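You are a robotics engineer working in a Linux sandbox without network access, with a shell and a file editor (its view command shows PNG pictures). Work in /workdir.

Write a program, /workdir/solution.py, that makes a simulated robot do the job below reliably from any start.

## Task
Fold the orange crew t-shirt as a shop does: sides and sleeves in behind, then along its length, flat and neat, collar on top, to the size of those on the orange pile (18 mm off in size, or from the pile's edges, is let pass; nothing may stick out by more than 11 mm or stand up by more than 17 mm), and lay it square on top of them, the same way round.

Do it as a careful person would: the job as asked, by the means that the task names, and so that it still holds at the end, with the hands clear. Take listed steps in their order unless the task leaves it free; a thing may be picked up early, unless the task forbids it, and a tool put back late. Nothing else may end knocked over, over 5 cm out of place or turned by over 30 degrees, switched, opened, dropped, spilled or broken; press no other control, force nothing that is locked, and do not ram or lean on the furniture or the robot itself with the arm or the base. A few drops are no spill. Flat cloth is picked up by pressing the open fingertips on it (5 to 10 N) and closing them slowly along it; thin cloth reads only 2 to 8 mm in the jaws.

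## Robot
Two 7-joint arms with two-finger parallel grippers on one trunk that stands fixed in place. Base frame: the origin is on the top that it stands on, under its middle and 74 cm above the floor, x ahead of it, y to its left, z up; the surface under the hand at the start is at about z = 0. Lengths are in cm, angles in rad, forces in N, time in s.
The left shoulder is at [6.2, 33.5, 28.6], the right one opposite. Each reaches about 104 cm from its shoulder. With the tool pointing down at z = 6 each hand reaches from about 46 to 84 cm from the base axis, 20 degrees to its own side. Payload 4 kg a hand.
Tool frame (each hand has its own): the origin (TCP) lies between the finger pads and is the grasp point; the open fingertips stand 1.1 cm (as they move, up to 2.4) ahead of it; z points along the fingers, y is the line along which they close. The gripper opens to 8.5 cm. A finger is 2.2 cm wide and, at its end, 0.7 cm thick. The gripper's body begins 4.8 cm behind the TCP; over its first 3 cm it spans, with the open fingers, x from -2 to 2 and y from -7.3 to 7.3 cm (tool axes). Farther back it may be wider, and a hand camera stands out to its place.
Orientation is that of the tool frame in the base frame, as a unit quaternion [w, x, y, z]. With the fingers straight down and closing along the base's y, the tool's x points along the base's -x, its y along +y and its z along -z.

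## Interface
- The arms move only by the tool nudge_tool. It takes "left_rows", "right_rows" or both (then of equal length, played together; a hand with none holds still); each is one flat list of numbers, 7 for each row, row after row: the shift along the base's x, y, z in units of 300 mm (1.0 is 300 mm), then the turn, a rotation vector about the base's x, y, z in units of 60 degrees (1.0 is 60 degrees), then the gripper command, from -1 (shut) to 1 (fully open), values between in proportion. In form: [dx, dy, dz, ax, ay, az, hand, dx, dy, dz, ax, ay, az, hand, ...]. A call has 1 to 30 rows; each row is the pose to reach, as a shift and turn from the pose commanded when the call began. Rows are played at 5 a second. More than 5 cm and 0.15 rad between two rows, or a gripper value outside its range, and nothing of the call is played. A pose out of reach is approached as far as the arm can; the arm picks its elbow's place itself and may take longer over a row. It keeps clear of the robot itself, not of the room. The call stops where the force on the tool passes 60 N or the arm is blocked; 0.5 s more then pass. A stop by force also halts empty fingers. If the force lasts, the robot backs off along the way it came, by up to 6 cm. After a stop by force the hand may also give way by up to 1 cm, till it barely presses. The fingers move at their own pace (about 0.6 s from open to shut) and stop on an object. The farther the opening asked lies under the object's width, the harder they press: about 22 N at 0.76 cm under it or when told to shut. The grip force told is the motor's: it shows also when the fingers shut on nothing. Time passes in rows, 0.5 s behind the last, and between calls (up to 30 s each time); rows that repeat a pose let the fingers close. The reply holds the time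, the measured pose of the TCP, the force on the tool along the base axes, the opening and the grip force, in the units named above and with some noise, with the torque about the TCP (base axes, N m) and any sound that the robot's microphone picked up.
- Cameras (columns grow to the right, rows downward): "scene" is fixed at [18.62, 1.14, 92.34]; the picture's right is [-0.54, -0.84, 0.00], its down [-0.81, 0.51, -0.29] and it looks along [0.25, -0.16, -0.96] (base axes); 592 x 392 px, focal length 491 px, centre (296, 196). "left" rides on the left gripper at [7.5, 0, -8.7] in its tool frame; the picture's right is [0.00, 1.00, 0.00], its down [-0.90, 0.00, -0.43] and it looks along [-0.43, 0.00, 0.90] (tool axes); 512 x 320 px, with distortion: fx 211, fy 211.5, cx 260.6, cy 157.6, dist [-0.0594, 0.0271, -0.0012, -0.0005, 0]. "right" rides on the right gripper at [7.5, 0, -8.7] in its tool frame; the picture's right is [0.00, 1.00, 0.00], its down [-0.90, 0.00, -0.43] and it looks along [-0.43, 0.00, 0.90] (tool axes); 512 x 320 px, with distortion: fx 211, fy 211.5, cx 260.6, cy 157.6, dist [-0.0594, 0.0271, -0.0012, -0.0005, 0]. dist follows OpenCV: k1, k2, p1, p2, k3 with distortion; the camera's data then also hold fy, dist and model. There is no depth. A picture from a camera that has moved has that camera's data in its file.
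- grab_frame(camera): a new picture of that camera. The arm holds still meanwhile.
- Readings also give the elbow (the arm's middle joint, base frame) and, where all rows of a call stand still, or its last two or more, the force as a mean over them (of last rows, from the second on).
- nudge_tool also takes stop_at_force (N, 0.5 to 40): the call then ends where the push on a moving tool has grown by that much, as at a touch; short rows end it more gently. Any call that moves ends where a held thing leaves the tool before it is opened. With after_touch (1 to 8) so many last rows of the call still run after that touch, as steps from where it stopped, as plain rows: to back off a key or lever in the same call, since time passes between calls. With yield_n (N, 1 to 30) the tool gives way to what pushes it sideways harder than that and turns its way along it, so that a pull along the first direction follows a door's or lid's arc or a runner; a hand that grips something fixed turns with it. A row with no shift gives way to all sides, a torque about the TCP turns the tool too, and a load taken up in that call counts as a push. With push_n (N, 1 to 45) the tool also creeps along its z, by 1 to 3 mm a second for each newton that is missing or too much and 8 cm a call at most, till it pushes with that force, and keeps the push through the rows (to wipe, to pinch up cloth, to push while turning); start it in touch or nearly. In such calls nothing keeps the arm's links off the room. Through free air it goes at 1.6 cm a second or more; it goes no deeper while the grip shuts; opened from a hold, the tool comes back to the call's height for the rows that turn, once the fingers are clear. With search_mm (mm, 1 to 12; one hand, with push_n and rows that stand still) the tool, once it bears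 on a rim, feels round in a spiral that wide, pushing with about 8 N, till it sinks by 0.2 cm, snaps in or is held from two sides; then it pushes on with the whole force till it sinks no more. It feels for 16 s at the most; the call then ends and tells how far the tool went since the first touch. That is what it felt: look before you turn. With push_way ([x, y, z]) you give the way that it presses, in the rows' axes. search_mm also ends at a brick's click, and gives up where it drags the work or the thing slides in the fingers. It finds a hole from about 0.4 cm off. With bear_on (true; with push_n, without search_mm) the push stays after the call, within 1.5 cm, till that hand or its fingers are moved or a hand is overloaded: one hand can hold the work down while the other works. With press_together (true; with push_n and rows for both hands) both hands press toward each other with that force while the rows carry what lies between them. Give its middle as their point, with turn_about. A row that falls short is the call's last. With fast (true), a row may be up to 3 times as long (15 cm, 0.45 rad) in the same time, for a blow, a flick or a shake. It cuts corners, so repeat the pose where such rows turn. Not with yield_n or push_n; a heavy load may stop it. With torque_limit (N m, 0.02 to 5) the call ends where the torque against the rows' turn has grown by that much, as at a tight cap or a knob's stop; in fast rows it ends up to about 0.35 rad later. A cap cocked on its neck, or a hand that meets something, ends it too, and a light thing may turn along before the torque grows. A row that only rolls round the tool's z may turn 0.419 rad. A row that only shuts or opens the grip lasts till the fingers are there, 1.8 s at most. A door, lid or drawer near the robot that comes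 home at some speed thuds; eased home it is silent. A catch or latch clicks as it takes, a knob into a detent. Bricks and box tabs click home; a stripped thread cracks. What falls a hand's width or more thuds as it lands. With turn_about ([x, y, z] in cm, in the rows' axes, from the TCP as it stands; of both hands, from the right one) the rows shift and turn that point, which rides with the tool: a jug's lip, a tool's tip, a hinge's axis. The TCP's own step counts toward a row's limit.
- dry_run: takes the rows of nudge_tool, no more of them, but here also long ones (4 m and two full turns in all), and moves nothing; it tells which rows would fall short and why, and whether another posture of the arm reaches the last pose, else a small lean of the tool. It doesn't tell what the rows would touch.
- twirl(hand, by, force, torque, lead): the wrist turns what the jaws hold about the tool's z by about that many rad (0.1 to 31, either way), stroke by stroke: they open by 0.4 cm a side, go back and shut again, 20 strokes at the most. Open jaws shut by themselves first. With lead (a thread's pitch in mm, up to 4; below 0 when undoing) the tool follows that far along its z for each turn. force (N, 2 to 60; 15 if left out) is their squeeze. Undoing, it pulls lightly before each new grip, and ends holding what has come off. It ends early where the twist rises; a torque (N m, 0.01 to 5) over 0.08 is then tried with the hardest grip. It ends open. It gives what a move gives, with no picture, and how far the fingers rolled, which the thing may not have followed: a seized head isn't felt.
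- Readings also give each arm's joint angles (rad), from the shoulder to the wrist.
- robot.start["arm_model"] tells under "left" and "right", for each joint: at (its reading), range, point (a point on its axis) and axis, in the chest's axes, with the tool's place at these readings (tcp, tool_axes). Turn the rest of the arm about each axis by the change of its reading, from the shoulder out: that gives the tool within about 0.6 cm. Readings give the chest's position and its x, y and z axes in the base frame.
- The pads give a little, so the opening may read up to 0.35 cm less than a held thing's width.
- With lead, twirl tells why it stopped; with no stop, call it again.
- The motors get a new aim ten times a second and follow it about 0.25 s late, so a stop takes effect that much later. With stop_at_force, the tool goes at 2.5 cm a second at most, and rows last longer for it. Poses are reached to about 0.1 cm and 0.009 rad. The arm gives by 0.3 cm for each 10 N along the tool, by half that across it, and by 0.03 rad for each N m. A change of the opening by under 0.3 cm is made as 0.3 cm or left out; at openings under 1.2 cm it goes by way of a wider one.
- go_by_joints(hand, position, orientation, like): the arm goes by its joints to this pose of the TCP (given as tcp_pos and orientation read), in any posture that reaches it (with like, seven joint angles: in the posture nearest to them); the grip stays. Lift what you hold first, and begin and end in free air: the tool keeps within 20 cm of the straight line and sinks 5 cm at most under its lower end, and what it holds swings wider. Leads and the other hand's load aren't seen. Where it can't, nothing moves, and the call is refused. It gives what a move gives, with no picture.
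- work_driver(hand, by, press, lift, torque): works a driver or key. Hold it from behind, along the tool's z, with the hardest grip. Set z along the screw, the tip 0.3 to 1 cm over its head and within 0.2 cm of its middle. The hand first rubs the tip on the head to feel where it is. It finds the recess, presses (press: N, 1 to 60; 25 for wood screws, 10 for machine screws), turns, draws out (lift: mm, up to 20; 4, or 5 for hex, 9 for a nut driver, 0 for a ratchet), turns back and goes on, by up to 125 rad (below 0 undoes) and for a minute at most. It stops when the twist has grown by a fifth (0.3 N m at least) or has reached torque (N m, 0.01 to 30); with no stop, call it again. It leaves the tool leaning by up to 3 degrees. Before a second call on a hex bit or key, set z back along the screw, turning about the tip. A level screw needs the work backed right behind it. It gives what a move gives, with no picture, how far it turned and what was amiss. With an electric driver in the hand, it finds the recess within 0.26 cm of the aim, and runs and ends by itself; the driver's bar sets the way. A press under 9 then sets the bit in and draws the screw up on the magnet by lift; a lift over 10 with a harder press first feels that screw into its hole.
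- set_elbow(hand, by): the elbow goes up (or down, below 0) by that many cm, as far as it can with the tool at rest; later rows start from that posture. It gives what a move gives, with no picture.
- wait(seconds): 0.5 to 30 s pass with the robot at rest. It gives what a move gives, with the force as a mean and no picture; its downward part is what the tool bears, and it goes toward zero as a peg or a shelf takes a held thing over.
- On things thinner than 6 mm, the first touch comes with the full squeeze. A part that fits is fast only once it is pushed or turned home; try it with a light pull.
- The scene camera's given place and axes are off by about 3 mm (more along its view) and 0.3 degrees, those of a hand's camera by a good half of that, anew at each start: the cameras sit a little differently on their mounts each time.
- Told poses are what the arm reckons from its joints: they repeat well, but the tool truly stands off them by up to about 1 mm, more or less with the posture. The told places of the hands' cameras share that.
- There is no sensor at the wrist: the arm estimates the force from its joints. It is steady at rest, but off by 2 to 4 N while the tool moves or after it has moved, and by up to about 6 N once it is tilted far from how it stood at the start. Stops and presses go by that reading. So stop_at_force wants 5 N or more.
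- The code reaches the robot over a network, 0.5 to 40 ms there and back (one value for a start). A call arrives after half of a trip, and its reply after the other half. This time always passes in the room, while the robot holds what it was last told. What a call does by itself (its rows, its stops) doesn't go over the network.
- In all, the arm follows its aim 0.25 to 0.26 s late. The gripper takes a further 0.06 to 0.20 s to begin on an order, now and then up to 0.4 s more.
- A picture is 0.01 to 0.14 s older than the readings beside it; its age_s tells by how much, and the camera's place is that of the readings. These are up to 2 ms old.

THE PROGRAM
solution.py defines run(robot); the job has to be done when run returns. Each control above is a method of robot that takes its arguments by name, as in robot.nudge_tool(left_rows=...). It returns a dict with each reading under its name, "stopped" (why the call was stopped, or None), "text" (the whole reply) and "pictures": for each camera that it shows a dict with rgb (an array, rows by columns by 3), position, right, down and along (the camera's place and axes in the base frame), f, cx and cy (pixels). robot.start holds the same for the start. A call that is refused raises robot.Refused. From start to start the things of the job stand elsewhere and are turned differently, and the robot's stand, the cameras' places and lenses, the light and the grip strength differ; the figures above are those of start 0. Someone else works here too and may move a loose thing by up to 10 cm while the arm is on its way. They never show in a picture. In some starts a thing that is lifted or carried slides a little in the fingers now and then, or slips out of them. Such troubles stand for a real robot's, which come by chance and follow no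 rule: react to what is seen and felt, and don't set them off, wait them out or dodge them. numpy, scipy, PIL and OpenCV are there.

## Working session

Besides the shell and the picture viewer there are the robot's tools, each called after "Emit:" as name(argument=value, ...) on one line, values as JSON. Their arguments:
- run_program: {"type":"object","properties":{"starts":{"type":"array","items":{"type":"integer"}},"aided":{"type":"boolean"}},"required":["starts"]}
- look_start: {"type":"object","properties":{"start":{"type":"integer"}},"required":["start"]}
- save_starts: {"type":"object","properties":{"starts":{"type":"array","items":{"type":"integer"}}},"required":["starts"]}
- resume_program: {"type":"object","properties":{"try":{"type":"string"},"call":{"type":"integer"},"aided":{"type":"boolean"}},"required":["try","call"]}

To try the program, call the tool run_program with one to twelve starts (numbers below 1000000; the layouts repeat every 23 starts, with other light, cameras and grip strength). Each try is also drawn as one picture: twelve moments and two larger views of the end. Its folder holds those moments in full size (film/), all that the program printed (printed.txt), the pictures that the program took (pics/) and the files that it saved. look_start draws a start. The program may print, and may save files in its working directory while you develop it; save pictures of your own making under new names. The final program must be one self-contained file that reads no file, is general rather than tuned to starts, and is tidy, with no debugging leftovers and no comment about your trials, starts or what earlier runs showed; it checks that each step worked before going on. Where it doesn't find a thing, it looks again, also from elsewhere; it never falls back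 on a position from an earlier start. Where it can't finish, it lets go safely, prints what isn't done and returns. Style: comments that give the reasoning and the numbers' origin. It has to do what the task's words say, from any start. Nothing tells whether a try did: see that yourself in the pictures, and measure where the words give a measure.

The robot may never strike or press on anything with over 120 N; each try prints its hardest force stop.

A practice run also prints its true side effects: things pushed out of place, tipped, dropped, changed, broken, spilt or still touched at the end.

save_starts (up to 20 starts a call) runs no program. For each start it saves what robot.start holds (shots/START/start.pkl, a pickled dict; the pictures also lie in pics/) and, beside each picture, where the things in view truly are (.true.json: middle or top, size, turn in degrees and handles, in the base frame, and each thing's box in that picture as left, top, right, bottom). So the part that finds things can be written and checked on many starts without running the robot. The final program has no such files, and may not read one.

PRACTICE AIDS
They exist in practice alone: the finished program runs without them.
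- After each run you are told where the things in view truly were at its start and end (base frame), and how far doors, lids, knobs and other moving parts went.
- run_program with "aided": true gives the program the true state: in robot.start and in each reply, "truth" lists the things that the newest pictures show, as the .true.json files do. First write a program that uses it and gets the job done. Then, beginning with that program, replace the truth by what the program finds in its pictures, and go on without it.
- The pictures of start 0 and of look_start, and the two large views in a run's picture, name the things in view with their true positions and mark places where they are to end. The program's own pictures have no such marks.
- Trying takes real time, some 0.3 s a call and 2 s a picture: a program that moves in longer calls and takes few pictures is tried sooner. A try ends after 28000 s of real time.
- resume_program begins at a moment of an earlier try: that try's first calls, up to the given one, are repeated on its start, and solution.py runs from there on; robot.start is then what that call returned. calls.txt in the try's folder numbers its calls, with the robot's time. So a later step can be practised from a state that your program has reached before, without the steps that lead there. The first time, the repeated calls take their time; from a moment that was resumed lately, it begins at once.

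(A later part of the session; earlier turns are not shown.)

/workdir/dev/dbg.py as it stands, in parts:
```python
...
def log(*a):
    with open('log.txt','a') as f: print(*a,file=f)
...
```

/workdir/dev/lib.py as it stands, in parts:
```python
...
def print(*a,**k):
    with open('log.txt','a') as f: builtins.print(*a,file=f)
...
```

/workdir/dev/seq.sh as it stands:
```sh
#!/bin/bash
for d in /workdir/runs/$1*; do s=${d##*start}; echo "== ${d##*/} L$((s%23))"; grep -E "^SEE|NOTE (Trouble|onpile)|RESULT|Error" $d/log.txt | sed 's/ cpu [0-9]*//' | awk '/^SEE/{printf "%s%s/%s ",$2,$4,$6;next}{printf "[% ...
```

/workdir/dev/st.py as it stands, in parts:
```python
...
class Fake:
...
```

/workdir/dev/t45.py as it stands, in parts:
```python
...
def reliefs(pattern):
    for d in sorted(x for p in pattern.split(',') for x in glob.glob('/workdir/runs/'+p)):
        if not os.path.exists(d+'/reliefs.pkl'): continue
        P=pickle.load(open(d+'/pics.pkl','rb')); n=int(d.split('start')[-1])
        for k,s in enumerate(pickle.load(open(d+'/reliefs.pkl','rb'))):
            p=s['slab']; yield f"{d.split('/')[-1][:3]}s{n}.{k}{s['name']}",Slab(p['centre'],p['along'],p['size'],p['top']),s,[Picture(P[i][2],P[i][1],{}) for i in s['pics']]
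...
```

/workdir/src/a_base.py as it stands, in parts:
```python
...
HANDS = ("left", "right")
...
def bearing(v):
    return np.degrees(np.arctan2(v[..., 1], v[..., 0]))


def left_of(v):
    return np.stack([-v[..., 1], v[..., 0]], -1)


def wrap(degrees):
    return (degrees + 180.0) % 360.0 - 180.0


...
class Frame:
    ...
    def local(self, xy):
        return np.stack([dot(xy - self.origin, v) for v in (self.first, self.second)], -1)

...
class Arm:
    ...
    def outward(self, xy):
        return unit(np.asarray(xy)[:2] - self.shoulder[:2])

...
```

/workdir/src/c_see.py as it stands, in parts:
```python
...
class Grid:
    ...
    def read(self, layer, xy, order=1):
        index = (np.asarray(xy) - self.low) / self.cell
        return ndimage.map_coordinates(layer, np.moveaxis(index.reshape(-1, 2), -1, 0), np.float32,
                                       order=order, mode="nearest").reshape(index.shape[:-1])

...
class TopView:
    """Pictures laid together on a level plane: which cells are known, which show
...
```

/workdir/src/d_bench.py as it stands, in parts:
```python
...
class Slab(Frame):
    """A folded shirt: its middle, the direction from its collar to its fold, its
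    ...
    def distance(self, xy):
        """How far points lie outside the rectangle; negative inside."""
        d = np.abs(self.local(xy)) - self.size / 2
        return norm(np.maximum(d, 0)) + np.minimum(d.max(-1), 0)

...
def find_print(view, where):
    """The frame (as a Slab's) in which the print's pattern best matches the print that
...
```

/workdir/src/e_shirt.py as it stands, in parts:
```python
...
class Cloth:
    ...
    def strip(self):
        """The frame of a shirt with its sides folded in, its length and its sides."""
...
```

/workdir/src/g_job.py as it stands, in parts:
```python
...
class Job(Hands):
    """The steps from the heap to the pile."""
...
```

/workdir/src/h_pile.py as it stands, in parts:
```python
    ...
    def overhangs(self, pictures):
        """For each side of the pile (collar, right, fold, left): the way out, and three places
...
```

```bash
cd /workdir; for d in runs/098*; do echo "== $d"; grep -E "NOTE (packet|pull|berth|humps|onpile)|TRUTH" $d/log.txt | sed 's/ cpu [0-9]*//; s/NOTE //; s/-0\.0/0/g; s/0\.0/0/g; s/, / /g' | awk '/^humps/{sub(/\[\(.*\)\]/,"",$0); print; next} /^TRUTH/{sub(/corners.*own/,"own",$0); sub(/own.*pile moved/,"pm",$0); printf "%s | ",$0; next} /^packet/{p=$0; next} /^berth/{b=$0; next} /^pull/{print p, "|", b; next} {print}' | cut -c1-200; done
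```

```text
== runs/098_start598
packet [42.1 2.1] 19 [23.7 22.2] 0 0.93 [-0.5 -1.2] 2.1 0.9 | berth [42.1 2.5] 22 0 3
TRUTH c [0.3 0.3] top 8.3 pm [0.  0.1] | humps 2.25  8.3 over [[0 0 0.1] [0.9 0.3 0] [0 0 0] [0.8 1.3 1.1]]
TRUTH c [0.5 0.3] top 7.7 pm [0.  0.1] | humps 1.55  7.7 over [[0 0 0] [0.5 0 0] [0 0 0] [0 1.4 1.5]]
TRUTH c [ 0.5 -0.1] top 7.7 pm [0.1 0.1] | humps 1.85  7.7 over [[0 0 0] [0.8 0.6 0] [0 0 0] [0 0.6 0.3]]
TRUTH c [0.5 0.3] top 7.0 pm [0.1 0.1] | humps 1.25  7.0 over [[0 0 0] [0.4 0.2 0] [0 0 0] [0.6 1.5 1.0]]
onpile [-0.7 0 -0.8 1.5] over [0 0.4 0 1.5] print [-0.2 -0.2] 0.3 0.6 0.93 1.25
== runs/098_start600
packet [45.0 36.1] -55 [24.0 21.7] 0.1 0.93 [-0.7 1.6] 1.0 0.9 | berth [45.2 36.4] -55 0 1
TRUTH c [ 0.7 -0.1] top 7.8 pm [-0.1  0.2] | humps 1.45  7.8 over [[0 0 0] [1.0 0.4 0] [0 0 0] [0.1 0.6 0.8]]
TRUTH c [0.6 0. ] top 7.1 pm [-0.1  0.2] | humps 0 [] 7.1 over [[0 0 0] [0.3 0.1 0] [0 0 0] [0.4 0.9 1.0]]
TRUTH c [0.6 0. ] top 7.2 pm [-0.1  0.2] | humps 0 [] 7.2 over [[0 0 0] [0.3 0.2 0] [0 0 0] [0.1 0.4 0.5]]
onpile [-0.6 0.3 -0.6 0.5] over [0 0.3 0 0.5] print [-0.4 2.5] 0.4 -1.5 0.94 0
== runs/098_start602
packet [34.0 10.3] -28 [24.0 21.1] -0.1 0.92 [-0.3 -0.5] 6.8 0.91 | berth [33.8 10.4] -28 0 2
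TRUTH c [0.7 0.1] top 8.0 pm [-0.1 -0.2] | humps 2.05  8.0 over [[0 0 0] [0 0 0] [0 0 0] [0 0 0]]
TRUTH c [ 0.5 -0.8] top 7.2 pm [-0.1 -0.2] | humps 1.35  7.2 over [[0 0 0.1] [0.9 1.0 0.1] [0 0 0] [0 0 0]]
TRUTH c [ 0.5 -0.7] top 7.8 pm [-0.1 -0.2] | humps 1.95  7.8 over [[0.1 0.1 0] [0 0.2 0] [0 0 0] [0 0 0]]
TRUTH c [ 0.5 -1.6] top 7.2 pm [-0.1 -0.2] | humps 1.35  7.2 over [[0 0 0.2] [1.2 1.5 0.7] [0 0 0] [0 0 0]]
onpile [-0.2 1.5 -1.0 -1.1] over [0.2 1.5 0 0] print [-0.3 -1.3] -0.1 2.4 0.94 1.35
== runs/098_start603
packet [59.0 27.2] -37 [23.5 21.8] 0 0.92 [-0.9 -0.1] 7.0 0.88 | berth [58.8 27.2] -35 0 4
TRUTH c [0.8 1. ] top 8.5 pm [-0.2 -0.1] | humps 2.65  8.5 over [[0 0 0] [0 0 0] [0 0 0] [1.1 0.7 0.8]]
TRUTH c [0.9 0.8] top 8.0 pm [-0.2 -0.1] | humps 2.15  8.0 over [[0 0 0] [0 0 0] [0 0.1 0] [0.7 0.6 0.5]]
TRUTH c [0.9 1.1] top 7.1 pm [-0.2 -0.1] | humps 0 [] 7.1 over [[0 0 0] [0 0 0] [0.1 0.1 0] [0.9 1.2 1.2]]
TRUTH c [0.8 1. ] top 8.0 pm [-0.1 -0.1] | humps 2.15  8.0 over [[0 0 0] [0 0 0] [0.1 0.1 0] [0.7 0.4 0.4]]
TRUTH c [0.9 1.3] top 7.1 pm [-0.1 -0.1] | humps 1.25  7.1 over [[0 0 0] [0 0 0] [0.3 0.3 0] [1.1 1.3 1.4]]
onpile [-1.6 -0.9 0 1.4] over [0 0 0.3 1.4] print [0.2 2.0] 1.1 6.7 0.93 1.25
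packet [58.9 27.0] -32 [23.8 21.8] 0 0.92 [-0.8 0.3] -0.1 0.91 | berth [58.9 27.1] -34 0 2
TRUTH c [0.  0.5] top 7.7 pm [-0.2 -0.1] | humps 1.65  7.7 over [[0 0.2 0.7] [0.1 0.1 0] [0 0 0] [0 0.4 1.6]]
TRUTH c [0.2 0.6] top 7.3 pm [-0.2 -0.1] | humps 1.85  7.3 over [[0 0 0.7] [0 0 0] [0 0 0] [0 0.6 1.3]]
TRUTH c [0.1 0.7] top 7.2 pm [-0.2 -0.1] | humps 1.25  7.2 over [[0 0.1 0.7] [0 0 0] [0 0 0] [0.1 0.7 1.2]]
TRUTH c [0.1 0.8] top 7.2 pm [-0.2 -0.1] | humps 0 [] 7.2 over [[0 0.1 0.7] [0 0 0] [0 0 0] [0.2 0.7 1.3]]
onpile [0.7 0 -0.9 1.3] over [0.7 0 0 1.3] print [-0.6 1.8] 0.1 -4.6 0.93 0
== runs/098_start605
packet [52.6 27.1] -43 [24.1 22.6] 0.2 0.92 [-1.0 0.4] 6.7 0.89 | berth [52.7 27.4] -41 0 3
TRUTH c [0.9 1.3] top 8.4 pm [-0.4 -0.2] | humps 2.35  8.4 over [[0 0 0] [0.9 0.4 0] [0.1 0.3 0.2] [0.5 0.7 1.3]]
TRUTH c [1.  1.1] top 7.9 pm [-0.4 -0.2] | humps 1.75  7.9 over [[0 0 0] [0.8 0.4 0] [0.3 0.4 0.2] [0.3 0.1 1.0]]
TRUTH c [1.  1.5] top 7.5 pm [-0.4 -0.2] | humps 1.55  7.5 over [[0 0 0] [0.6 0.2 0] [0.3 0.3 0.1] [0.6 0.8 1.0]]
TRUTH c [1.  1.3] top 7.7 pm [-0.4 -0.5] | humps 1.55  7.7 over [[0 0 0] [1.0 0.4 0.1] [0.3 0.4 0.1] [0.1 0.1 0.7]]
TRUTH c [1.  1.6] top 7.5 pm [-0.4 -0.5] | humps 1.45  7.5 over [[0 0 0] [0.6 0.2 0] [0.3 0.3 0.1] [0.5 0.7 0.9]]
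TRUTH c [0.9 1.9] top 8.1 pm [-0.4 -0.5] | humps 1.95  8.1 over [[0 0 0] [0.4 0.1 0] [0.3 0.2 0] [0.6 0.9 0.9]]
onpile [-0.9 0.4 -0.1 0.9] over [0 0.4 0.3 0.9] print [-0.3 2.6] 0.7 3.4 0.93 1.95
packet [52.4 26.8] -43 [24.4 21.2] 0 0.92 [-0.1 -0.3] -2.0 0.87 | berth [52.6 27.0] -41 0 2
TRUTH c [1.2 0.9] top 9.1 pm [-0.4 -0.2] | humps 3.05  9.1 over [[0 0 0] [0.8 0.6 0] [0 0.1 0.2] [0.7 1.1 1.4]]
TRUTH c [1.2 1. ] top 8.4 pm [-0.4 -0.2] | humps 2.55  8.4 over [[0 0 0] [0.6 0.4 0] [0 0.2 0.2] [0.3 0.3 0.3]]
TRUTH c [1.2 1.4] top 7.3 pm [-0.4 -0.2] | humps 1.25  7.3 over [[0 0 0] [0.5 0 0] [0.1 0.2 0.3] [1.1 1.4 1.5]]
TRUTH c [1.3 1.4] top 8.6 pm [-0.5 -0.3] | humps 2.55  8.6 over [[0 0 0] [0.5 0 0] [0 0.3 0.4] [0.1 0.5 0.1]]
TRUTH c [1.4 1.7] top 7.5 pm [-0.5 -0.3] | humps 1.35  7.5 over [[0 0 0] [0.2 0 0] [0 0.3 0.4] [1.1 1.7 1.6]]
onpile [-0.9 -0.2 0.1 1.7] over [0 0.2 0.4 1.7] print [0.8 1.5] 0.9 -5.4 0.93 1.35
== runs/098_start607
== runs/098_start608
packet [63.1 20] -16 [24.5 21.9] 0.2 0.92 [-1.0 1.2] 1.8 0.9 | berth [63.1 20.1] -13 0 4
TRUTH c [ 0.  -0.1] top 7.8 pm [-0.  -0.3] | humps 2.05  7.8 over [[0 0.3 0.4] [1.2 1.3 0.5] [0 0 0] [0 0.1 0.8]]
TRUTH c [0.1 0.1] top 7.7 pm [-0.  -0.3] | humps 1.65  7.7 over [[0 0.5 0.4] [0.4 0 0] [0 0 0] [0 0.5 1.0]]
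TRUTH c [ 0.1 -0.7] top 6.9 pm [-0.  -0.3] | humps 1.25  6.9 over [[0 0 0.4] [1.2 1.2 0.7] [0 0 0] [0 0 0.4]]
TRUTH c [ 0.1 -0.6] top 7.4 pm [-0.  -0.3] | humps 1.65  7.4 over [[0 0 0.3] [1.1 0.7 0.3] [0 0 0] [0 0 0.4]]
TRUTH c [ 0.2 -1.2] top 7.1 pm [-0.  -0.3] | humps 1.25  7.1 over [[0 0 0.4] [1.4 1.4 0.9] [0 0 0] [0 0 0]]
onpile [0 1.4 -0.8 -0.1] over [0.4 1.4 0 0] print [-1.0 0.5] 0 -3.2 0.94 1.25
== runs/098_start609
packet [39.8 21.3] -27 [24.2 20.9] -0.1 0.92 [0.3 -0.3] 1.2 0.93 | berth [39.8 21.5] -29 0 2
TRUTH c [ 0.9 -0.9] top 7.9 pm [-0.3  0. ] | humps 1.85  7.9 over [[0 0 0] [1.7 1.4 0.7] [0 0 0] [0 0 0]]
TRUTH c [ 0.7 -0.7] top 8.3 pm [-0.3  0. ] | humps 2.55  8.3 over [[0 0 0] [1.1 0.4 0] [0 0 0] [0 0 0]]
TRUTH c [ 0.8 -1.3] top 8.1 pm [-0.3  0. ] | humps 2.05  8.1 over [[0 0 0] [1.5 1.2 1.0] [0 0 0] [0 0 0]]
TRUTH c [ 1.  -1.6] top 8.3 pm [-0.3  0. ] | humps 2.35  8.3 over [[0 0 0] [1.8 0.5 0.1] [0 0 0] [0 0 0]]
TRUTH c [ 1.2 -2.5] top 7.1 pm [-0.3  0. ] | humps 0 [] 7.1 over [[0 0 0] [2.5 2.1 1.5] [0.2 0.1 0] [0 0 0]]
onpile [-0.8 2.5 -0.1 -1.5] over [0 2.5 0.2 0] print [0.9 -2.1] 0.7 0.6 0.94 0
== runs/098_start610
packet [48.6 38.9] -60 [23.5 22.6] 0.1 0.91 [0.3 0.3] -6.3 0.89 | berth [48.2 39.4] -58 0 5
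TRUTH c [-0.2 -8.4] top 7.8 pm [0.1 0. ] | humps 1.85  7.8 over [[0 0 0] [11.4 14.7 8.5] [0 0 0] [0 0.3 0.4]]
onpile [0 14.7 -1.6 0.2] over [0 14.7 0 0.4] print [-0.3 -0.9] -0.5 -0.5 0.91 1.85
packet [48.1 39.6] -55 [23.8 22.1] 0.1 0.92 [-1.9 0.8] 0.3 0.88 | berth [48.4 39.5] -58 0 6
TRUTH c [0.2 0.7] top 7.9 pm [ 0.2 -0.2] | humps 1.65  7.9 over [[0 0.5 0.2] [0.1 0 0] [0 0 0] [0.2 0.9 1.8]]
TRUTH c [0.2 0.8] top 7.5 pm [ 0.2 -0.2] | humps 1.65  7.5 over [[0.2 0.7 0.4] [0 0 0] [0 0 0] [0.3 0.4 1.6]]
TRUTH c [0.1 1.1] top 7.3 pm [ 0.2 -0.2] | humps 1.35  7.3 over [[0.1 0.5 0.1] [0 0 0] [0 0 0] [0.7 1.2 1.9]]
TRUTH c [0.2 1.2] top 7.3 pm [ 0.1 -0.2] | humps 2.05  7.3 over [[0.2 0.6 0.2] [0 0 0] [0 0 0] [0.7 0.7 1.6]]
TRUTH c [0.2 1.2] top 7.0 pm [ 0.1 -0.2] | humps 0 [] 7.0 over [[0.2 0.6 0.2] [0 0 0] [0 0 0] [0.7 1.1 1.8]]
onpile [0.6 -1.1 -0.9 1.8] over [0.6 0 0 1.8] print [-1.9 2.0] 0 -3.2 0.94 0
== runs/098_start614
packet [50.4 31.8] -37 [23.4 22.1] 0 0.92 [0.5 -1.4] 1.5 0.91 | berth [50.5 31.9] -38 0 2
TRUTH c [0.5 0. ] top 8.2 pm [-0.2 -0.1] | humps 2.15  8.2 over [[0 0 1.1] [0.8 0.6 0.4] [0 0 0] [0 0 0.3]]
TRUTH c [0.5 0.3] top 7.6 pm [-0.2 -0.1] | humps 1.25  7.6 over [[0 0 0.9] [0.4 0.2 0.1] [0 0 0] [0 0.6 0.8]]
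onpile [0.9 0.4 -1.1 0.8] over [0.9 0.4 0 0.8] print [0.5 -0.6] 0 -5.5 0.93 1.25
== runs/098_start617
packet [23.6 12.6] -24 [23.8 22.2] 0.2 0.92 [-0.4 -0.1] -0.1 0.9 | berth [23.4 13.2] -24 0 4
TRUTH c [1.3 0.1] top 7.8 pm [-0.3 -0.1] | humps 1.85  7.8 over [[0 0 0] [1.8 1.0 0] [0.6 0.1 0] [0.3 0.8 0.8]]
TRUTH c [0.9 0.9] top 7.3 pm [-0.3 -0.1] | humps 1.25  7.3 over [[0 0 0] [0.5 0 0] [0.3 0 0] [1.3 1.5 1.4]]
TRUTH c [1.  0.7] top 8.0 pm [-0.3 -0.1] | humps 1.95  8.0 over [[0 0 0] [0.7 0 0] [0.4 0 0] [0.7 1.2 1.0]]
TRUTH c [0.9 1.7] top 7.6 pm [-0.3 -0.1] | humps 1.55  7.6 over [[0 0 0] [0 0 0] [0.4 0.1 0] [1.7 2.0 1.4]]
TRUTH c [0.8 3.4] top 7.1 pm [-0.3 -0.1] | humps 0 [] 7.1 over [[0 0 0] [0 0 0] [0.4 0.4 0] [3.0 3.3 2.7]]
onpile [-0.7 -2.1 0.4 3.3] over [0 0 0.4 3.3] print [0.1 4.2] 0.5 2.1 0.94 0
== runs/098_start619
```

```bash
cd /workdir/dev; export OMP_NUM_THREADS=1; python3 t45.py '098*617,098*609,098*602' 195 | cut -c1-150; grep -E "NOTE humps" ../runs/098_start617/log.txt | cut -c1-200
```

```text
098s602.0pile 3.0 true 8.0 [([-9.0, -8.0], 7.9), ([-6.0, -6.0], 7.8), ([-5.0, 9.0], 7.7)] edges [-0.2 -0.2] q 0.64
098s602.1pile 2.9 true 7.2 [([-7.0, 4.0], 7.2), ([-5.0, -6.0], 7.2), ([5.0, -3.0], 7.2)] edges [ 0.9 -1. ] q 0.65
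098s602.2pile 2.6 true 7.8 [([-6.0, -10.0], 7.8), ([-5.0, -6.0], 7.4), ([-2.0, -10.0], 7.4)] edges [-0.3 -1.4] q 0.66
098s602.3pile 2.3 true 7.2 [([-5.0, -6.0], 7.2), ([-7.0, 5.0], 6.9), ([-4.0, 2.0], 6.9)] edges [ 1.9 -1.1] q 0.66
098s609.0pile 2.3 true 7.9 [([-6.0, -10.0], 7.7), ([-5.0, 8.0], 7.7), ([-5.0, 1.0], 7.6)] edges [ 1.8 -0.6] q 0.66
098s609.1pile 2.4 true 8.3 [([-4.0, -10.0], 8.4), ([-10.0, -9.0], 7.7), ([-0.0, -9.0], 7.7)] edges [ 1.  -0.3] q 0.65
098s609.2pile 2.6 true 8.1 [([-5.0, -10.0], 7.9), ([-10.0, -10.0], 7.3), ([7.0, 3.0], 7.2)] edges [ 1.6 -0.6] q 0.67
098s609.3pile 2.5 true 8.3 [([-6.0, -11.0], 8.2), ([-2.0, -10.0], 8.1), ([2.0, -10.0], 8.0)] edges [ 1.  -0.9] q 0.65
098s609.4pile 2.7 true 7.1 [([-4.0, -1.0], 7.0), ([6.0, 6.0], 7.0), ([-6.0, 5.0], 6.9)] edges [ 2.2 -1.5] q 0.67
098s617.0pile 2.8 true 7.8 [([12.0, 9.0], 8.5), ([-8.0, 4.0], 7.7), ([-4.0, 9.0], 7.5)] edges [0.3 0.7] q 0.67
098s617.1pile 2.7 true 7.3 [([-8.0, 5.0], 7.2), ([5.0, -6.0], 7.1), ([3.0, 5.0], 7.0)] edges [-0.2  1.3] q 0.68
098s617.2pile 2.7 true 8.0 [([3.0, 10.0], 7.8), ([-2.0, 10.0], 7.6), ([-7.0, 5.0], 7.2)] edges [0.6 0.7] q 0.68
098s617.3pile 2.9 true 7.6 [([-4.0, 11.0], 7.4), ([2.0, 11.0], 7.4), ([-7.0, 5.0], 7.3)] edges [-1.1  1.9] q 0.68
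098s617.4pile 2.7 true 7.1 [([-8.0, 7.0], 6.9), ([-4.0, 9.0], 6.7), ([6.0, 8.0], 6.7)] edges [-2.1  3. ] q 0.67
NOTE humps 1.85 [([-8.0, 4.0], 7.7), ([-2.0, 9.0], 7.6), ([2.0, 10.0], 7.5), ([-9.0, -9.0], 7.3), ([-6.0, 8.0], 7.3), ([5.0, 7.0], 7.3)] 7.8 over [[-0.0, -0.0, -0.0], [1.8, 1.0, -0.0], [0.6, 0.1, -0.0
NOTE humps 1.25 [([5.0, -6.0], 7.1)] 7.3 over [[-0.0, -0.0, -0.0], [0.5, -0.0, -0.0], [0.3, -0.0, -0.0], [1.3, 1.5, 1.4]] cpu 155
NOTE humps 1.95 [([3.0, 10.0], 7.8), ([-2.0, 10.0], 7.6), ([7.0, 9.0], 7.3), ([-7.0, 5.0], 7.2)] 8.0 over [[-0.0, -0.0, -0.0], [0.7, 0.0, -0.0], [0.4, 0.0, -0.0], [0.7, 1.2, 1.0]] cpu 159
NOTE humps 1.55 [([-4.0, 11.0], 7.4), ([0.0, 10.0], 7.4), ([4.0, 11.0], 7.4), ([-7.0, 5.0], 7.3), ([-3.0, 6.0], 7.1), ([4.0, 6.0], 7.1)] 7.6 over [[-0.0, -0.0, -0.0], [-0.0, -0.0, -0.0], [0.4, 0.1, -0
NOTE humps 0.0 [] 7.1 over [[-0.0, -0.0, -0.0], [-0.0, -0.0, -0.0], [0.4, 0.4, -0.0], [3.0, 3.3, 2.7]] cpu 165
```

View /workdir/dev/v.png

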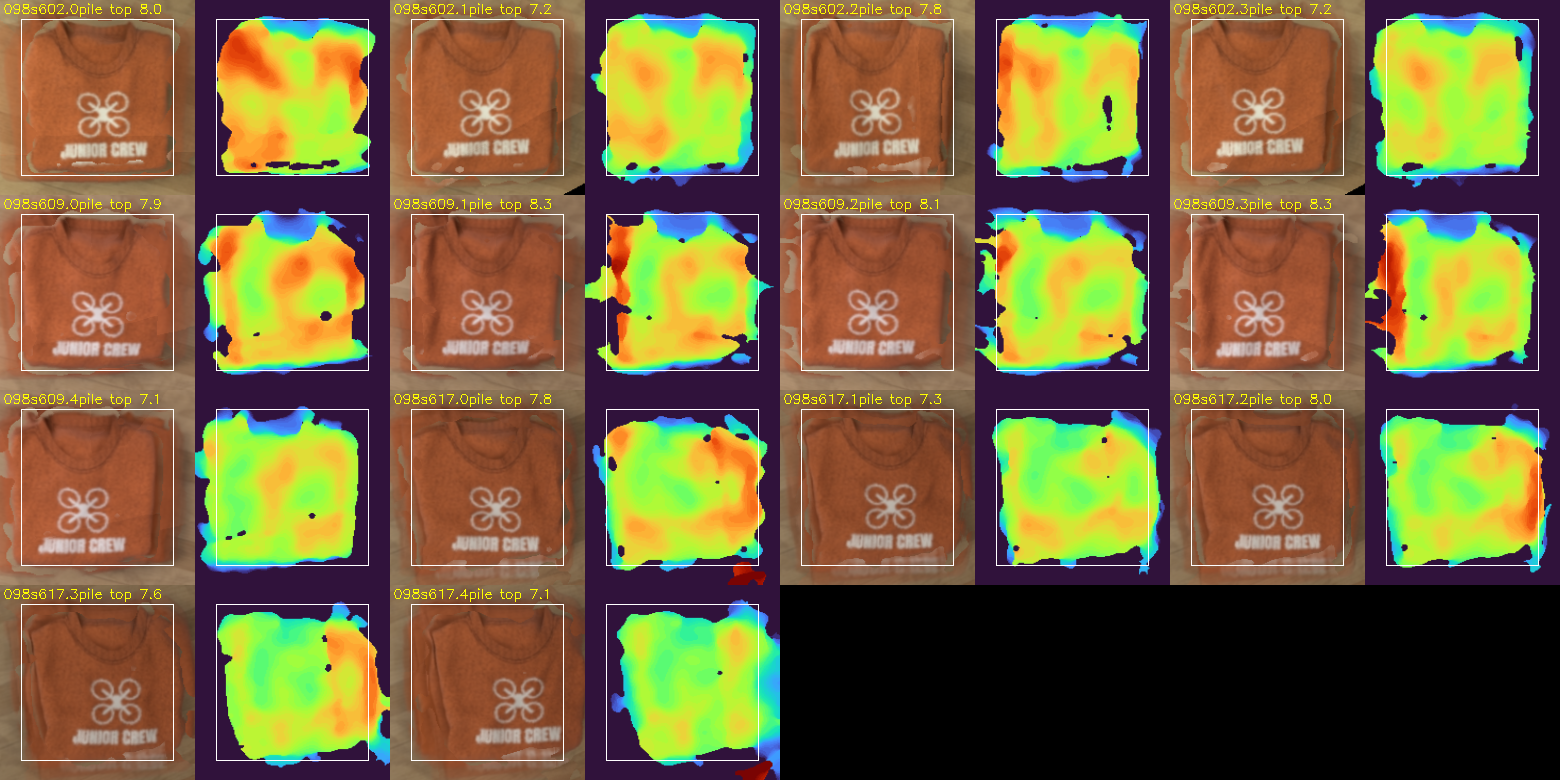

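```bash
cd /workdir/dev; export OMP_NUM_THREADS=1; cat > t57.py <<'EOF'
from t45 import *
import ast
rows=[]
for d in sorted(glob.glob('/workdir/runs/095*')+glob.glob('/workdir/runs/098*')):
    if not os.path.exists(d+'/reliefs.pkl'): continue
    L=open(d+'/log.txt').read().split('\n'); prev=None
    for name,slab,s,pics in reliefs(d.split('/')[-1]):
        j=Job(Fake(0)); b=j.bench; b.normal=np.array([1.,0]); b.offset=200; b.along=left_of(b.normal); b.colours={h:(.2,.32) for h in HANDS}; base=s['base']
        if not base: prev=None; continue
        b.pile=Slab(slab.centre,slab.first,slab.size,base); j.show_top=lambda *a:None
        v=TopView(pics,b,slab.centre,22,base+2); m,q=find_print(v,slab.distance(v.grid.xy)<3); pr=slab.local(m.origin); turn=wrap(bearing(m.first)-bearing(slab.first))
        ov=[max(f for _,f in p) for _,p in j.overhangs(pics)]
        i=[k for k,l in enumerate(L) if l.startswith(f"#{s['call']} ")][0]; k=i
        while not L[k].startswith('NOTE humps') and k<len(L)-1: k+=1
        if k==len(L)-1: continue
        H=ast.literal_eval(re.search(r'\[(\(.*?\))?\]( |$)',L[k][11:].split(' ',1)[1]).group(0).strip())
        e=k+1
        while e<len(L) and not L[e].startswith('NOTE') and ' pic[' not in L[e]: e+=1
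        acts=[l for l in L[k+1:e] if 'nudge' in l]; hand=set(re.findall(r' ([lr]):\[',' '.join(acts)))
        if prev and s['call']-prev['call']<45:
            print(name[:8],'pats',[tuple(int(x) for x in h[0]) for h in prev['H']],'ov',np.round(prev['ov'],1)[[1,3]],'PUSH' if d.split('/')[-1].startswith('098') and prev['round']<3 and max(prev['ov'])>.9 else '',prev['hand'],'out',slab.local(slab.centre+j.rig.arms['left'].outward(slab.centre)).round(1),'-> d',(pr-prev['pr']).round(1),round(turn-prev['turn']),'ov',np.round(ov,1)[[1,3]])
            r=prev['round']+1
        else: r=0
        prev=dict(H=H,pr=pr,turn=turn,ov=ov,call=s['call'],hand=''.join(hand),round=r)
EOF
python3 t57.py
```

```text
095s588. pats [(-8, -8), (-10, 5), (10, -9), (-4, -7), (-6, 2)] ov [ 1.9 -0. ]  l out [0.3 1. ] -> d [-0.1 -0.5] 0 ov [ 2.3 -0. ]
095s588. pats [(-12, 3)] ov [ 2.3 -0. ]  l out [0.3 1. ] -> d [-0.1  0. ] 0 ov [ 2.1 -0. ]
095s588. pats [(5, -10)] ov [ 2.1 -0. ]  l out [0.3 1. ] -> d [ 0.  -0.2] 1 ov [ 2.1 -0. ]
095s589. pats [(7, 10), (1, -10), (7, -9), (-7, 5), (3, 8), (4, 2)] ov [2.2 0.7]  l out [0.8 0.5] -> d [ 0.1 -0.3] 1 ov [1.6 0.6]
095s589. pats [(5, 4), (-6, 4), (-3, 2), (7, -10), (1, -9), (5, 0)] ov [1.6 0.6]  l out [0.8 0.5] -> d [ 0.2 -0.3] 0 ov [1.7 0.3]
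095s589. pats [(11, 3), (4, 4), (-6, 4)] ov [1.7 0.3]  l out [0.8 0.5] -> d [0.5 0.2] -1 ov [1.8 0.5]
095s593. pats [(-9, -8), (-6, 2), (8, -9), (-6, 6), (-2, -10), (-4, 9)] ov [1.4 0.4]  r out [ 0.7 -0.7] -> d [-0.2 -0.3] 1 ov [1.1 0.4]
095s593. pats [(11, 4), (9, -9)] ov [1.1 0.4]  r out [ 0.7 -0.7] -> d [-0.  -0.3] 0 ov [ 1.1 -0. ]
098s598. pats [(9, -8), (-3, 10), (-6, 7), (1, 10), (-6, 3), (5, -10)] ov [0.9 1.3] PUSH r out [ 0.8 -0.5] -> d [ 0.2 -0.1] 0 ov [0.5 1.5]
098s598. pats [(4, 9), (-6, -10), (8, -9)] ov [0.5 1.5] PUSH r out [ 0.8 -0.5] -> d [ 0.1 -0.3] 0 ov [0.8 0.6]
098s598. pats [(-3, 9), (-6, 6), (1, 10), (-3, 3), (2, 5)] ov [0.8 0.6]  r out [ 0.8 -0.5] -> d [-0.   0.4] 1 ov [0.4 1.5]
098s600. pats [(-7, 6), (-3, 9), (9, -6), (4, -8)] ov [0.9 0.8] PUSH l out [0.3 1. ] -> d [-0.1 -0. ] 0 ov [0.3 1. ]
098s600. pats [] ov [0.3 1. ] PUSH l out [0.3 1. ] -> d [-0.  -0.1] 0 ov [0.3 0.4]
098s602. pats [(-9, -8), (-6, -6), (-5, 9), (10, -5), (-6, -10), (-4, -3)] ov [ 0. -0.]  l out [0.9 0.5] -> d [-13.2   0.4] -144 ov [ 0.9 -0. ]
098s602. pats [(-6, 4), (-5, -6), (5, -3), (-5, 8)] ov [ 0.9 -0. ]  l out [0.9 0.5] -> d [-0.1  2.1] -3 ov [ 0.1 -0. ]
098s602. pats [(-6, -10), (-5, -6), (-2, -10), (2, -10), (-5, 9), (-1, -5)] ov [ 0.1 -0. ]  l out [0.9 0.5] -> d [-0.1 -1.2] -1 ov [ 1.4 -0. ]
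098s603. pats [(-4, 10), (0, 9), (4, 10), (10, -7), (-1, -8), (5, -8)] ov [-0.   1.1] PUSH l out [0.7 0.8] -> d [ 0.1 -0.4] -1 ov [-0.   0.7]
098s603. pats [(4, 9), (-3, 10), (-7, 6), (8, 8), (-2, 2)] ov [-0.   0.7]  l out [0.7 0.8] -> d [-0.   0.1] 0 ov [-0.   1.2]
098s603. pats [] ov [-0.   1.2] PUSH l out [0.7 0.8] -> d [ 0.  -0.1] 0 ov [-0.   0.7]
098s603. pats [(3, 9), (7, 10), (-3, 9), (-7, 7), (7, -2)] ov [-0.   0.7]  l out [0.7 0.8] -> d [0.1 0.3] 0 ov [-0.   1.3]
098s603. pats [(-3, 2), (3, 3), (-4, 10), (8, -9), (-1, 8), (-8, 10)] ov [0.1 1.6] PUSH l out [0.7 0.7] -> d [-0.  -0.2] 2 ov [-0.   1.3]
098s603. pats [(-2, 9)] ov [-0.   1.3] PUSH l out [0.7 0.7] -> d [0.  0.1] 0 ov [-0.   1.2]
098s603. pats [(-7, 9)] ov [-0.   1.2] PUSH l out [0.7 0.7] -> d [-0.   0.1] 0 ov [-0.   1.3]
098s605. pats [(-8, 4), (-6, 7), (-1, 8), (3, 8)] ov [0.8 1. ] PUSH l out [0.6 0.8] -> d [-0.1  0.3] 0 ov [0.6 1.1]
098s605. pats [(-8, 5), (-6, 9)] ov [0.6 1.1] PUSH l out [0.6 0.8] -> d [ 0.  -0.4] 1 ov [1.  0.8]
098s605. pats [(-8, 4), (-1, 7), (3, 9)] ov [1.  0.8] PUSH l out [0.6 0.8] -> d [-0.1  0.3] 0 ov [0.8 0.9]
098s605. pats [(-8, 5), (-2, 6)] ov [0.8 0.9]  l out [0.6 0.8] -> d [-0.1  0.3] 0 ov [0.6 1.1]
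098s605. pats [(-5, 9), (-1, 9), (9, -7), (-9, 7), (3, 10), (4, -7)] ov [0.8 1.5] PUSH l out [0.6 0.8] -> d [ 0.1 -0. ] 1 ov [0.7 0.5]
098s605. pats [(-4, 8), (3, 8), (-7, 9), (6, 10)] ov [0.7 0.5]  l out [0.6 0.8] -> d [0.  0.3] 0 ov [0.6 1.6]
098s605. pats [(-4, 9)] ov [0.6 1.6] PUSH l out [0.6 0.8] -> d [-0. -0.] -1 ov [0.5 0.6]
098s605. pats [(-6, 8), (-3, 10), (2, 9), (6, 9), (4, 3)] ov [0.5 0.6]  l out [0.6 0.8] -> d [0.1 0.2] 0 ov [0.3 1.8]
098s608. pats [(2, 9), (3, 4), (8, -9), (6, 2), (-11, 7), (6, 7)] ov [1.3 0.8] PUSH l out [0.9 0.4] -> d [0. 0.] 0 ov [0.5 1. ]
098s608. pats [(-3, -9), (1, -9), (5, 4), (-8, -8), (-3, 1)] ov [0.5 1. ] PUSH l out [0.9 0.4] -> d [0. 0.] 0 ov [1.3 0.4]
098s608. pats [(5, 3)] ov [1.3 0.4] PUSH l out [0.9 0.4] -> d [0. 0.] 0 ov [1.1 0.4]
098s608. pats [(4, -10), (-10, -9), (1, -8), (5, -3), (6, 5)] ov [1.1 0.4]  l out [0.9 0.4] -> d [0. 0.] 0 ov [ 1.5 -0. ]
098s609. pats [(-6, -10), (-5, 8), (-5, 1), (-1, 8), (-2, -2), (4, 8)] ov [ 1.7 -0. ] PUSH l out [0.7 0.7] -> d [-0.2 -0.2] 1 ov [ 1.6 -0. ]
098s609. pats [(-4, -10), (-10, -9), (0, -9), (4, -9), (6, 2), (-5, 8)] ov [ 1.6 -0. ] PUSH l out [0.7 0.7] -> d [-0.1 -0.5] 0 ov [ 2. -0.]
098s609. pats [(-5, -10), (-10, -10), (7, 3), (9, -9), (-5, 0)] ov [ 2. -0.] PUSH l out [0.7 0.7] -> d [ 0.3 -0.6] 1 ov [ 2.5 -0. ]
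098s609. pats [(-6, -11), (-2, -10), (2, -10), (6, -10), (7, 3)] ov [ 2.5 -0. ]  l out [0.7 0.7] -> d [ 0.2 -0.9] 0 ov [ 2.9 -0. ]
098s610. pats [(8, -8), (-5, 11), (-1, 10), (-4, 1), (-9, 8)] ov [0.1 1.9] PUSH l out [0.2 1. ] -> d [-0.1 -0.1] 1 ov [0.  1.6]
098s610. pats [(-5, 9), (-1, 9)] ov [0.  1.6] PUSH l out [0.2 1. ] -> d [-0.   0.2] 0 ov [-0.   1.9]
098s610. pats [(-6, 9)] ov [-0.   1.9] PUSH l out [0.2 1. ] -> d [-0.1 -0.1] 0 ov [-0.   1.6]
098s610. pats [(-5, 7), (-2, 2)] ov [-0.   1.6]  l out [0.2 1. ] -> d [-0.  0.] 0 ov [-0.   1.9]
098s614. pats [(-5, 8), (-9, 8), (9, -5), (-1, 9), (3, 7), (6, 5)] ov [0.9 0.4] PUSH l out [0.5 0.8] -> d [0.  0.2] -1 ov [0.5 0.9]
098s617. pats [(-8, 4), (-2, 9), (2, 10), (-9, -9), (-6, 8), (5, 7)] ov [1.8 0.8] PUSH rl out [0.8 0.6] -> d [-0.4  0.5] 1 ov [0.5 1.5]
098s617. pats [(5, -6)] ov [0.5 1.5] PUSH l out [0.8 0.6] -> d [ 0.1 -0.3] 0 ov [0.7 1.2]
098s617. pats [(3, 10), (-2, 10), (7, 9), (-7, 5)] ov [0.7 1.2] PUSH l out [0.8 0.6] -> d [-0.  1.] 0 ov [-0.  2.]
098s617. pats [(-4, 11), (0, 10), (4, 11), (-7, 5), (-3, 6), (4, 6)] ov [-0.  2.]  l out [0.8 0.6] -> d [-0.2  1.7] 1 ov [-0.   3.3]
```

```bash
cd /workdir; grep -B5 -A1 "NOTE Trouble" runs/098_start619/log.txt | cut -c1-230; for d in runs/098*; do grep -E "NOTE (strip|packet|tuck)" $d/log.txt | sed 's/ cpu [0-9]*//; s/NOTE //; s/, / /g' | awk -v n=${d##*start} '/^strip/{s=$0; next} /^tuck/{t=$(NF-1); w=1; next} /^packet/&&w{w=0; print n, substr(s,7,68), "lead",t, "|", substr($0,index($0,"] ")+2)}'; done
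```

```text
#28 go_by  t=106.4 real=5 r:[48.0, -33.0, 35.0] F[0.7, 0.3, 0.7] o8.51 
#29 go_by_joints REFUSED it found no way there; nothing moved
#30 nudge  t=115.2 real=10 r:[22.0, 38.2, 11.7] F[1.8, 0.7, 0.5] o8.51 
#31 pic[9] right  [[24.5, 17.0, 0.2], [21.9, 39.8, 0.8], [27.7, 36.8, 1.9], [29.4, -6.9, 0.1]] [21.5, 15.8, 0.3] 0.35 3.8
#32 nudge  t=116.4 real=1 r:[21.9, 38.2, 11.4] F[2.0, 0.4, 0.3] o7.33 
NOTE Trouble the pose was not reached cpu 77
#33 nudge  t=117.7 real=1 r:[21.9, 38.2, 12.0] F[0.7, 0.1, -0.4] o8.51 
--
NOTE lay ('right',) [22.0, 44.0] 180 90 64 1.43 0.93 0.59 cpu 78
#40 go_by  t=142.8 real=9 r:[35.7, -62.7, 50.0] F[1.3, -0.3, -0.2] o8.51 
#41 go_by  t=150.5 real=11 r:[26.2, 36.8, 11.4] F[0.5, -0.7, -0.3] o8.51 
#42 pic[12] right  [[24.5, 17.0, 0.2], [21.9, 39.8, 0.8], [27.7, 36.8, 1.9], [29.4, -6.9, 0.1]] [21.5, 15.8, 0.3] 0.35 3.8
#43 nudge  t=151.4 real=1 r:[26.3, 36.9, 9.6] F[1.7, -1.2, 0.8] o6.21 
NOTE Trouble the pose was not reached cpu 79
#44 nudge  t=152.7 real=2 r:[26.3, 36.9, 10.1] F[2.0, 0.0, 1.1] o8.51 
--
NOTE length 42.43 cpu 119
NOTE lay ('right',) [68.0, 22.0] 130 40 64 1.75 1.08 0.61 cpu 120
#292 go_by  t=694.1 real=7 r:[45.5, -47.4, 35.0] F[0.2, -1.5, 0.6] o8.51 
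#293 go_by_joints REFUSED it found no way there; nothing moved
#294 nudge  t=699.7 real=7 r:[44.4, 23.4, 17.4] F[0.8, -1.0, -1.4] o8.51 
NOTE Trouble the pose was not reached cpu 120
#295 go_by  t=704.1 real=5 r:[45.4, -47.4, 35.0] F[1.7, -1.0, 1.7] o8.51 
598 48.0 [19.0 18.5 18.3 18.3 18.3 18.5 18.0 18.5 18.5] [1.1 0.2] [0.1 - lead 18 | -104 [23.6 22.0] 0.2 0.92 [-0.3 -0.9] 1.1 0.9
600 47.8 [19.4 19.2 18.9 18.9 18.7 18.4 18.7 18.8 18.4] [-1.0 -1.5] [0.1 lead 7 | -128 [24.3 21.7] 0.1 0.92 [-0.6 1.6] 0.9 0.89
602 47.4 [19.8 18.8 18.2 18.1 18.1 17.9 18.0 17.9 17.8] [0.1 0.1] [-0.2  lead 7 | 43 [23.9 20.0] 0.1 0.93 [-0.9 -0.8] 2.3 0.87
602 48.7 [17.3 17.9 18.6 18.7 18.4 18.1 18.5 18.3 18.0] [0.0 -1.0] [-0.6 lead 1 | 36 [24.4 21.1] -0.1 0.93 [-0.0 -1.0] 7.6 0.87
603 47.7 [19.0 19.3 19.1 18.9 18.6 18.7 18.9 18.8 18.7] [0.4 -1.0] [-0.2 lead 7 | -124 [23.5 21.5] 0.1 0.91 [-0.7 0.1] 6.9 0.87
603 47.7 [18.6 19.6 19.6 19.4 19.3 18.9 18.5 18.4 18.5] [-0.0 -0.7] [-0. lead 7 | 68 [24.2 21.6] 0.1 0.92 [-0.6 0.3] 1.0 0.91
605 48.8 [21.1 20.4 19.9 19.7 19.5 19.1 18.8 18.5 18.3] [0.5 -1.9] [0.2  lead 18 | -135 [24.7 22.7] 0.2 0.92 [-0.6 0.3] 6.3 0.87
605 47.9 [18.8 18.8 18.5 18.1 18.2 18.8 18.8 18.7 18.6] [0.8 0.5] [0.1 - lead 7 | -130 [24.4 21.7] -0.0 0.92 [-0.2 -0.1] -2.6 0.86
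608 48.3 [18.7 19.0 18.9 18.5 18.7 18.7 18.7 18.9 18.7] [-0.3 -1.4] [0.2 lead 1 | -131 [24.7 21.9] 0.2 0.92 [-0.9 1.2] 1.2 0.88
609 48.3 [17.9 18.5 18.5 18.8 19.0 18.8 19.0 18.8 18.4] [0.5 -0.4] [0.1  lead 1 | 64 [24.5 20.8] -0.0 0.92 [0.4 -0.5] 2.8 0.92
610 48.1 [19.8 19.8 19.6 20.3 20.5 20.9 20.9 20.7 20.5] [0.2 1.5] [0.1 0 lead 7 | -129 [23.8 22.3] 0.1 0.91 [0.4 0.6] -8.6 0.89
610 47.8 [18.6 18.6 18.3 18.1 18.1 18.1 17.6 17.9 17.9] [-0.3 -0.9] [0.3 lead 18 | 99 [23.7 21.9] -0.1 0.92 [-1.9 0.6] 1.4 0.9
614 48.2 [19.0 19.7 19.5 18.6 18.6 19.0 18.6 18.8 18.8] [0.5 -0.4] [-0.1 lead 7 | -135 [23.8 24.0] 0.1 0.9 [-1.2 -0.2] 0.8 0.83
614 47.6 [19.5 19.6 19.4 19.5 19.2 18.8 19.0 19.0 19.0] [0.3 0.8] [-0.1  lead 18 | 58 [23.7 22.1] 0.0 0.92 [0.6 -1.6] 3.4 0.9
617 48.1 [19.3 19.3 19.0 19.0 18.8 18.8 18.5 18.8 18.8] [0.2 0.6] [0.1 - lead 18 | -97 [24.3 23.7] 0.2 0.93 [-0.4 1.3] -6.1 0.86
617 48.4 [18.8 18.7 18.7 18.5 18.5 18.5 18.5 18.8 18.7] [0.1 -0.3] [0.0  lead 7 | -94 [23.9 22.0] 0.3 0.92 [-0.3 0.0] -0.4 0.91
```

```bash
cd /workdir/dev; export OMP_NUM_THREADS=1; cat t46.py; python3 t46.py '098*607,098*619' '' 42 195 8
```

```text
from st import *
ims=[]
for name,j,s,c in cloths(sys.argv[1],sys.argv[2].split(',')):
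    t=s['truth']; ims.append(tile(c,f"{name}\ntop {t['top_z']}",[],t['own_corners']+[t['neck']],half=int(sys.argv[3]),W=int(sys.argv[4])))
sheet(ims,int(sys.argv[5]))
```

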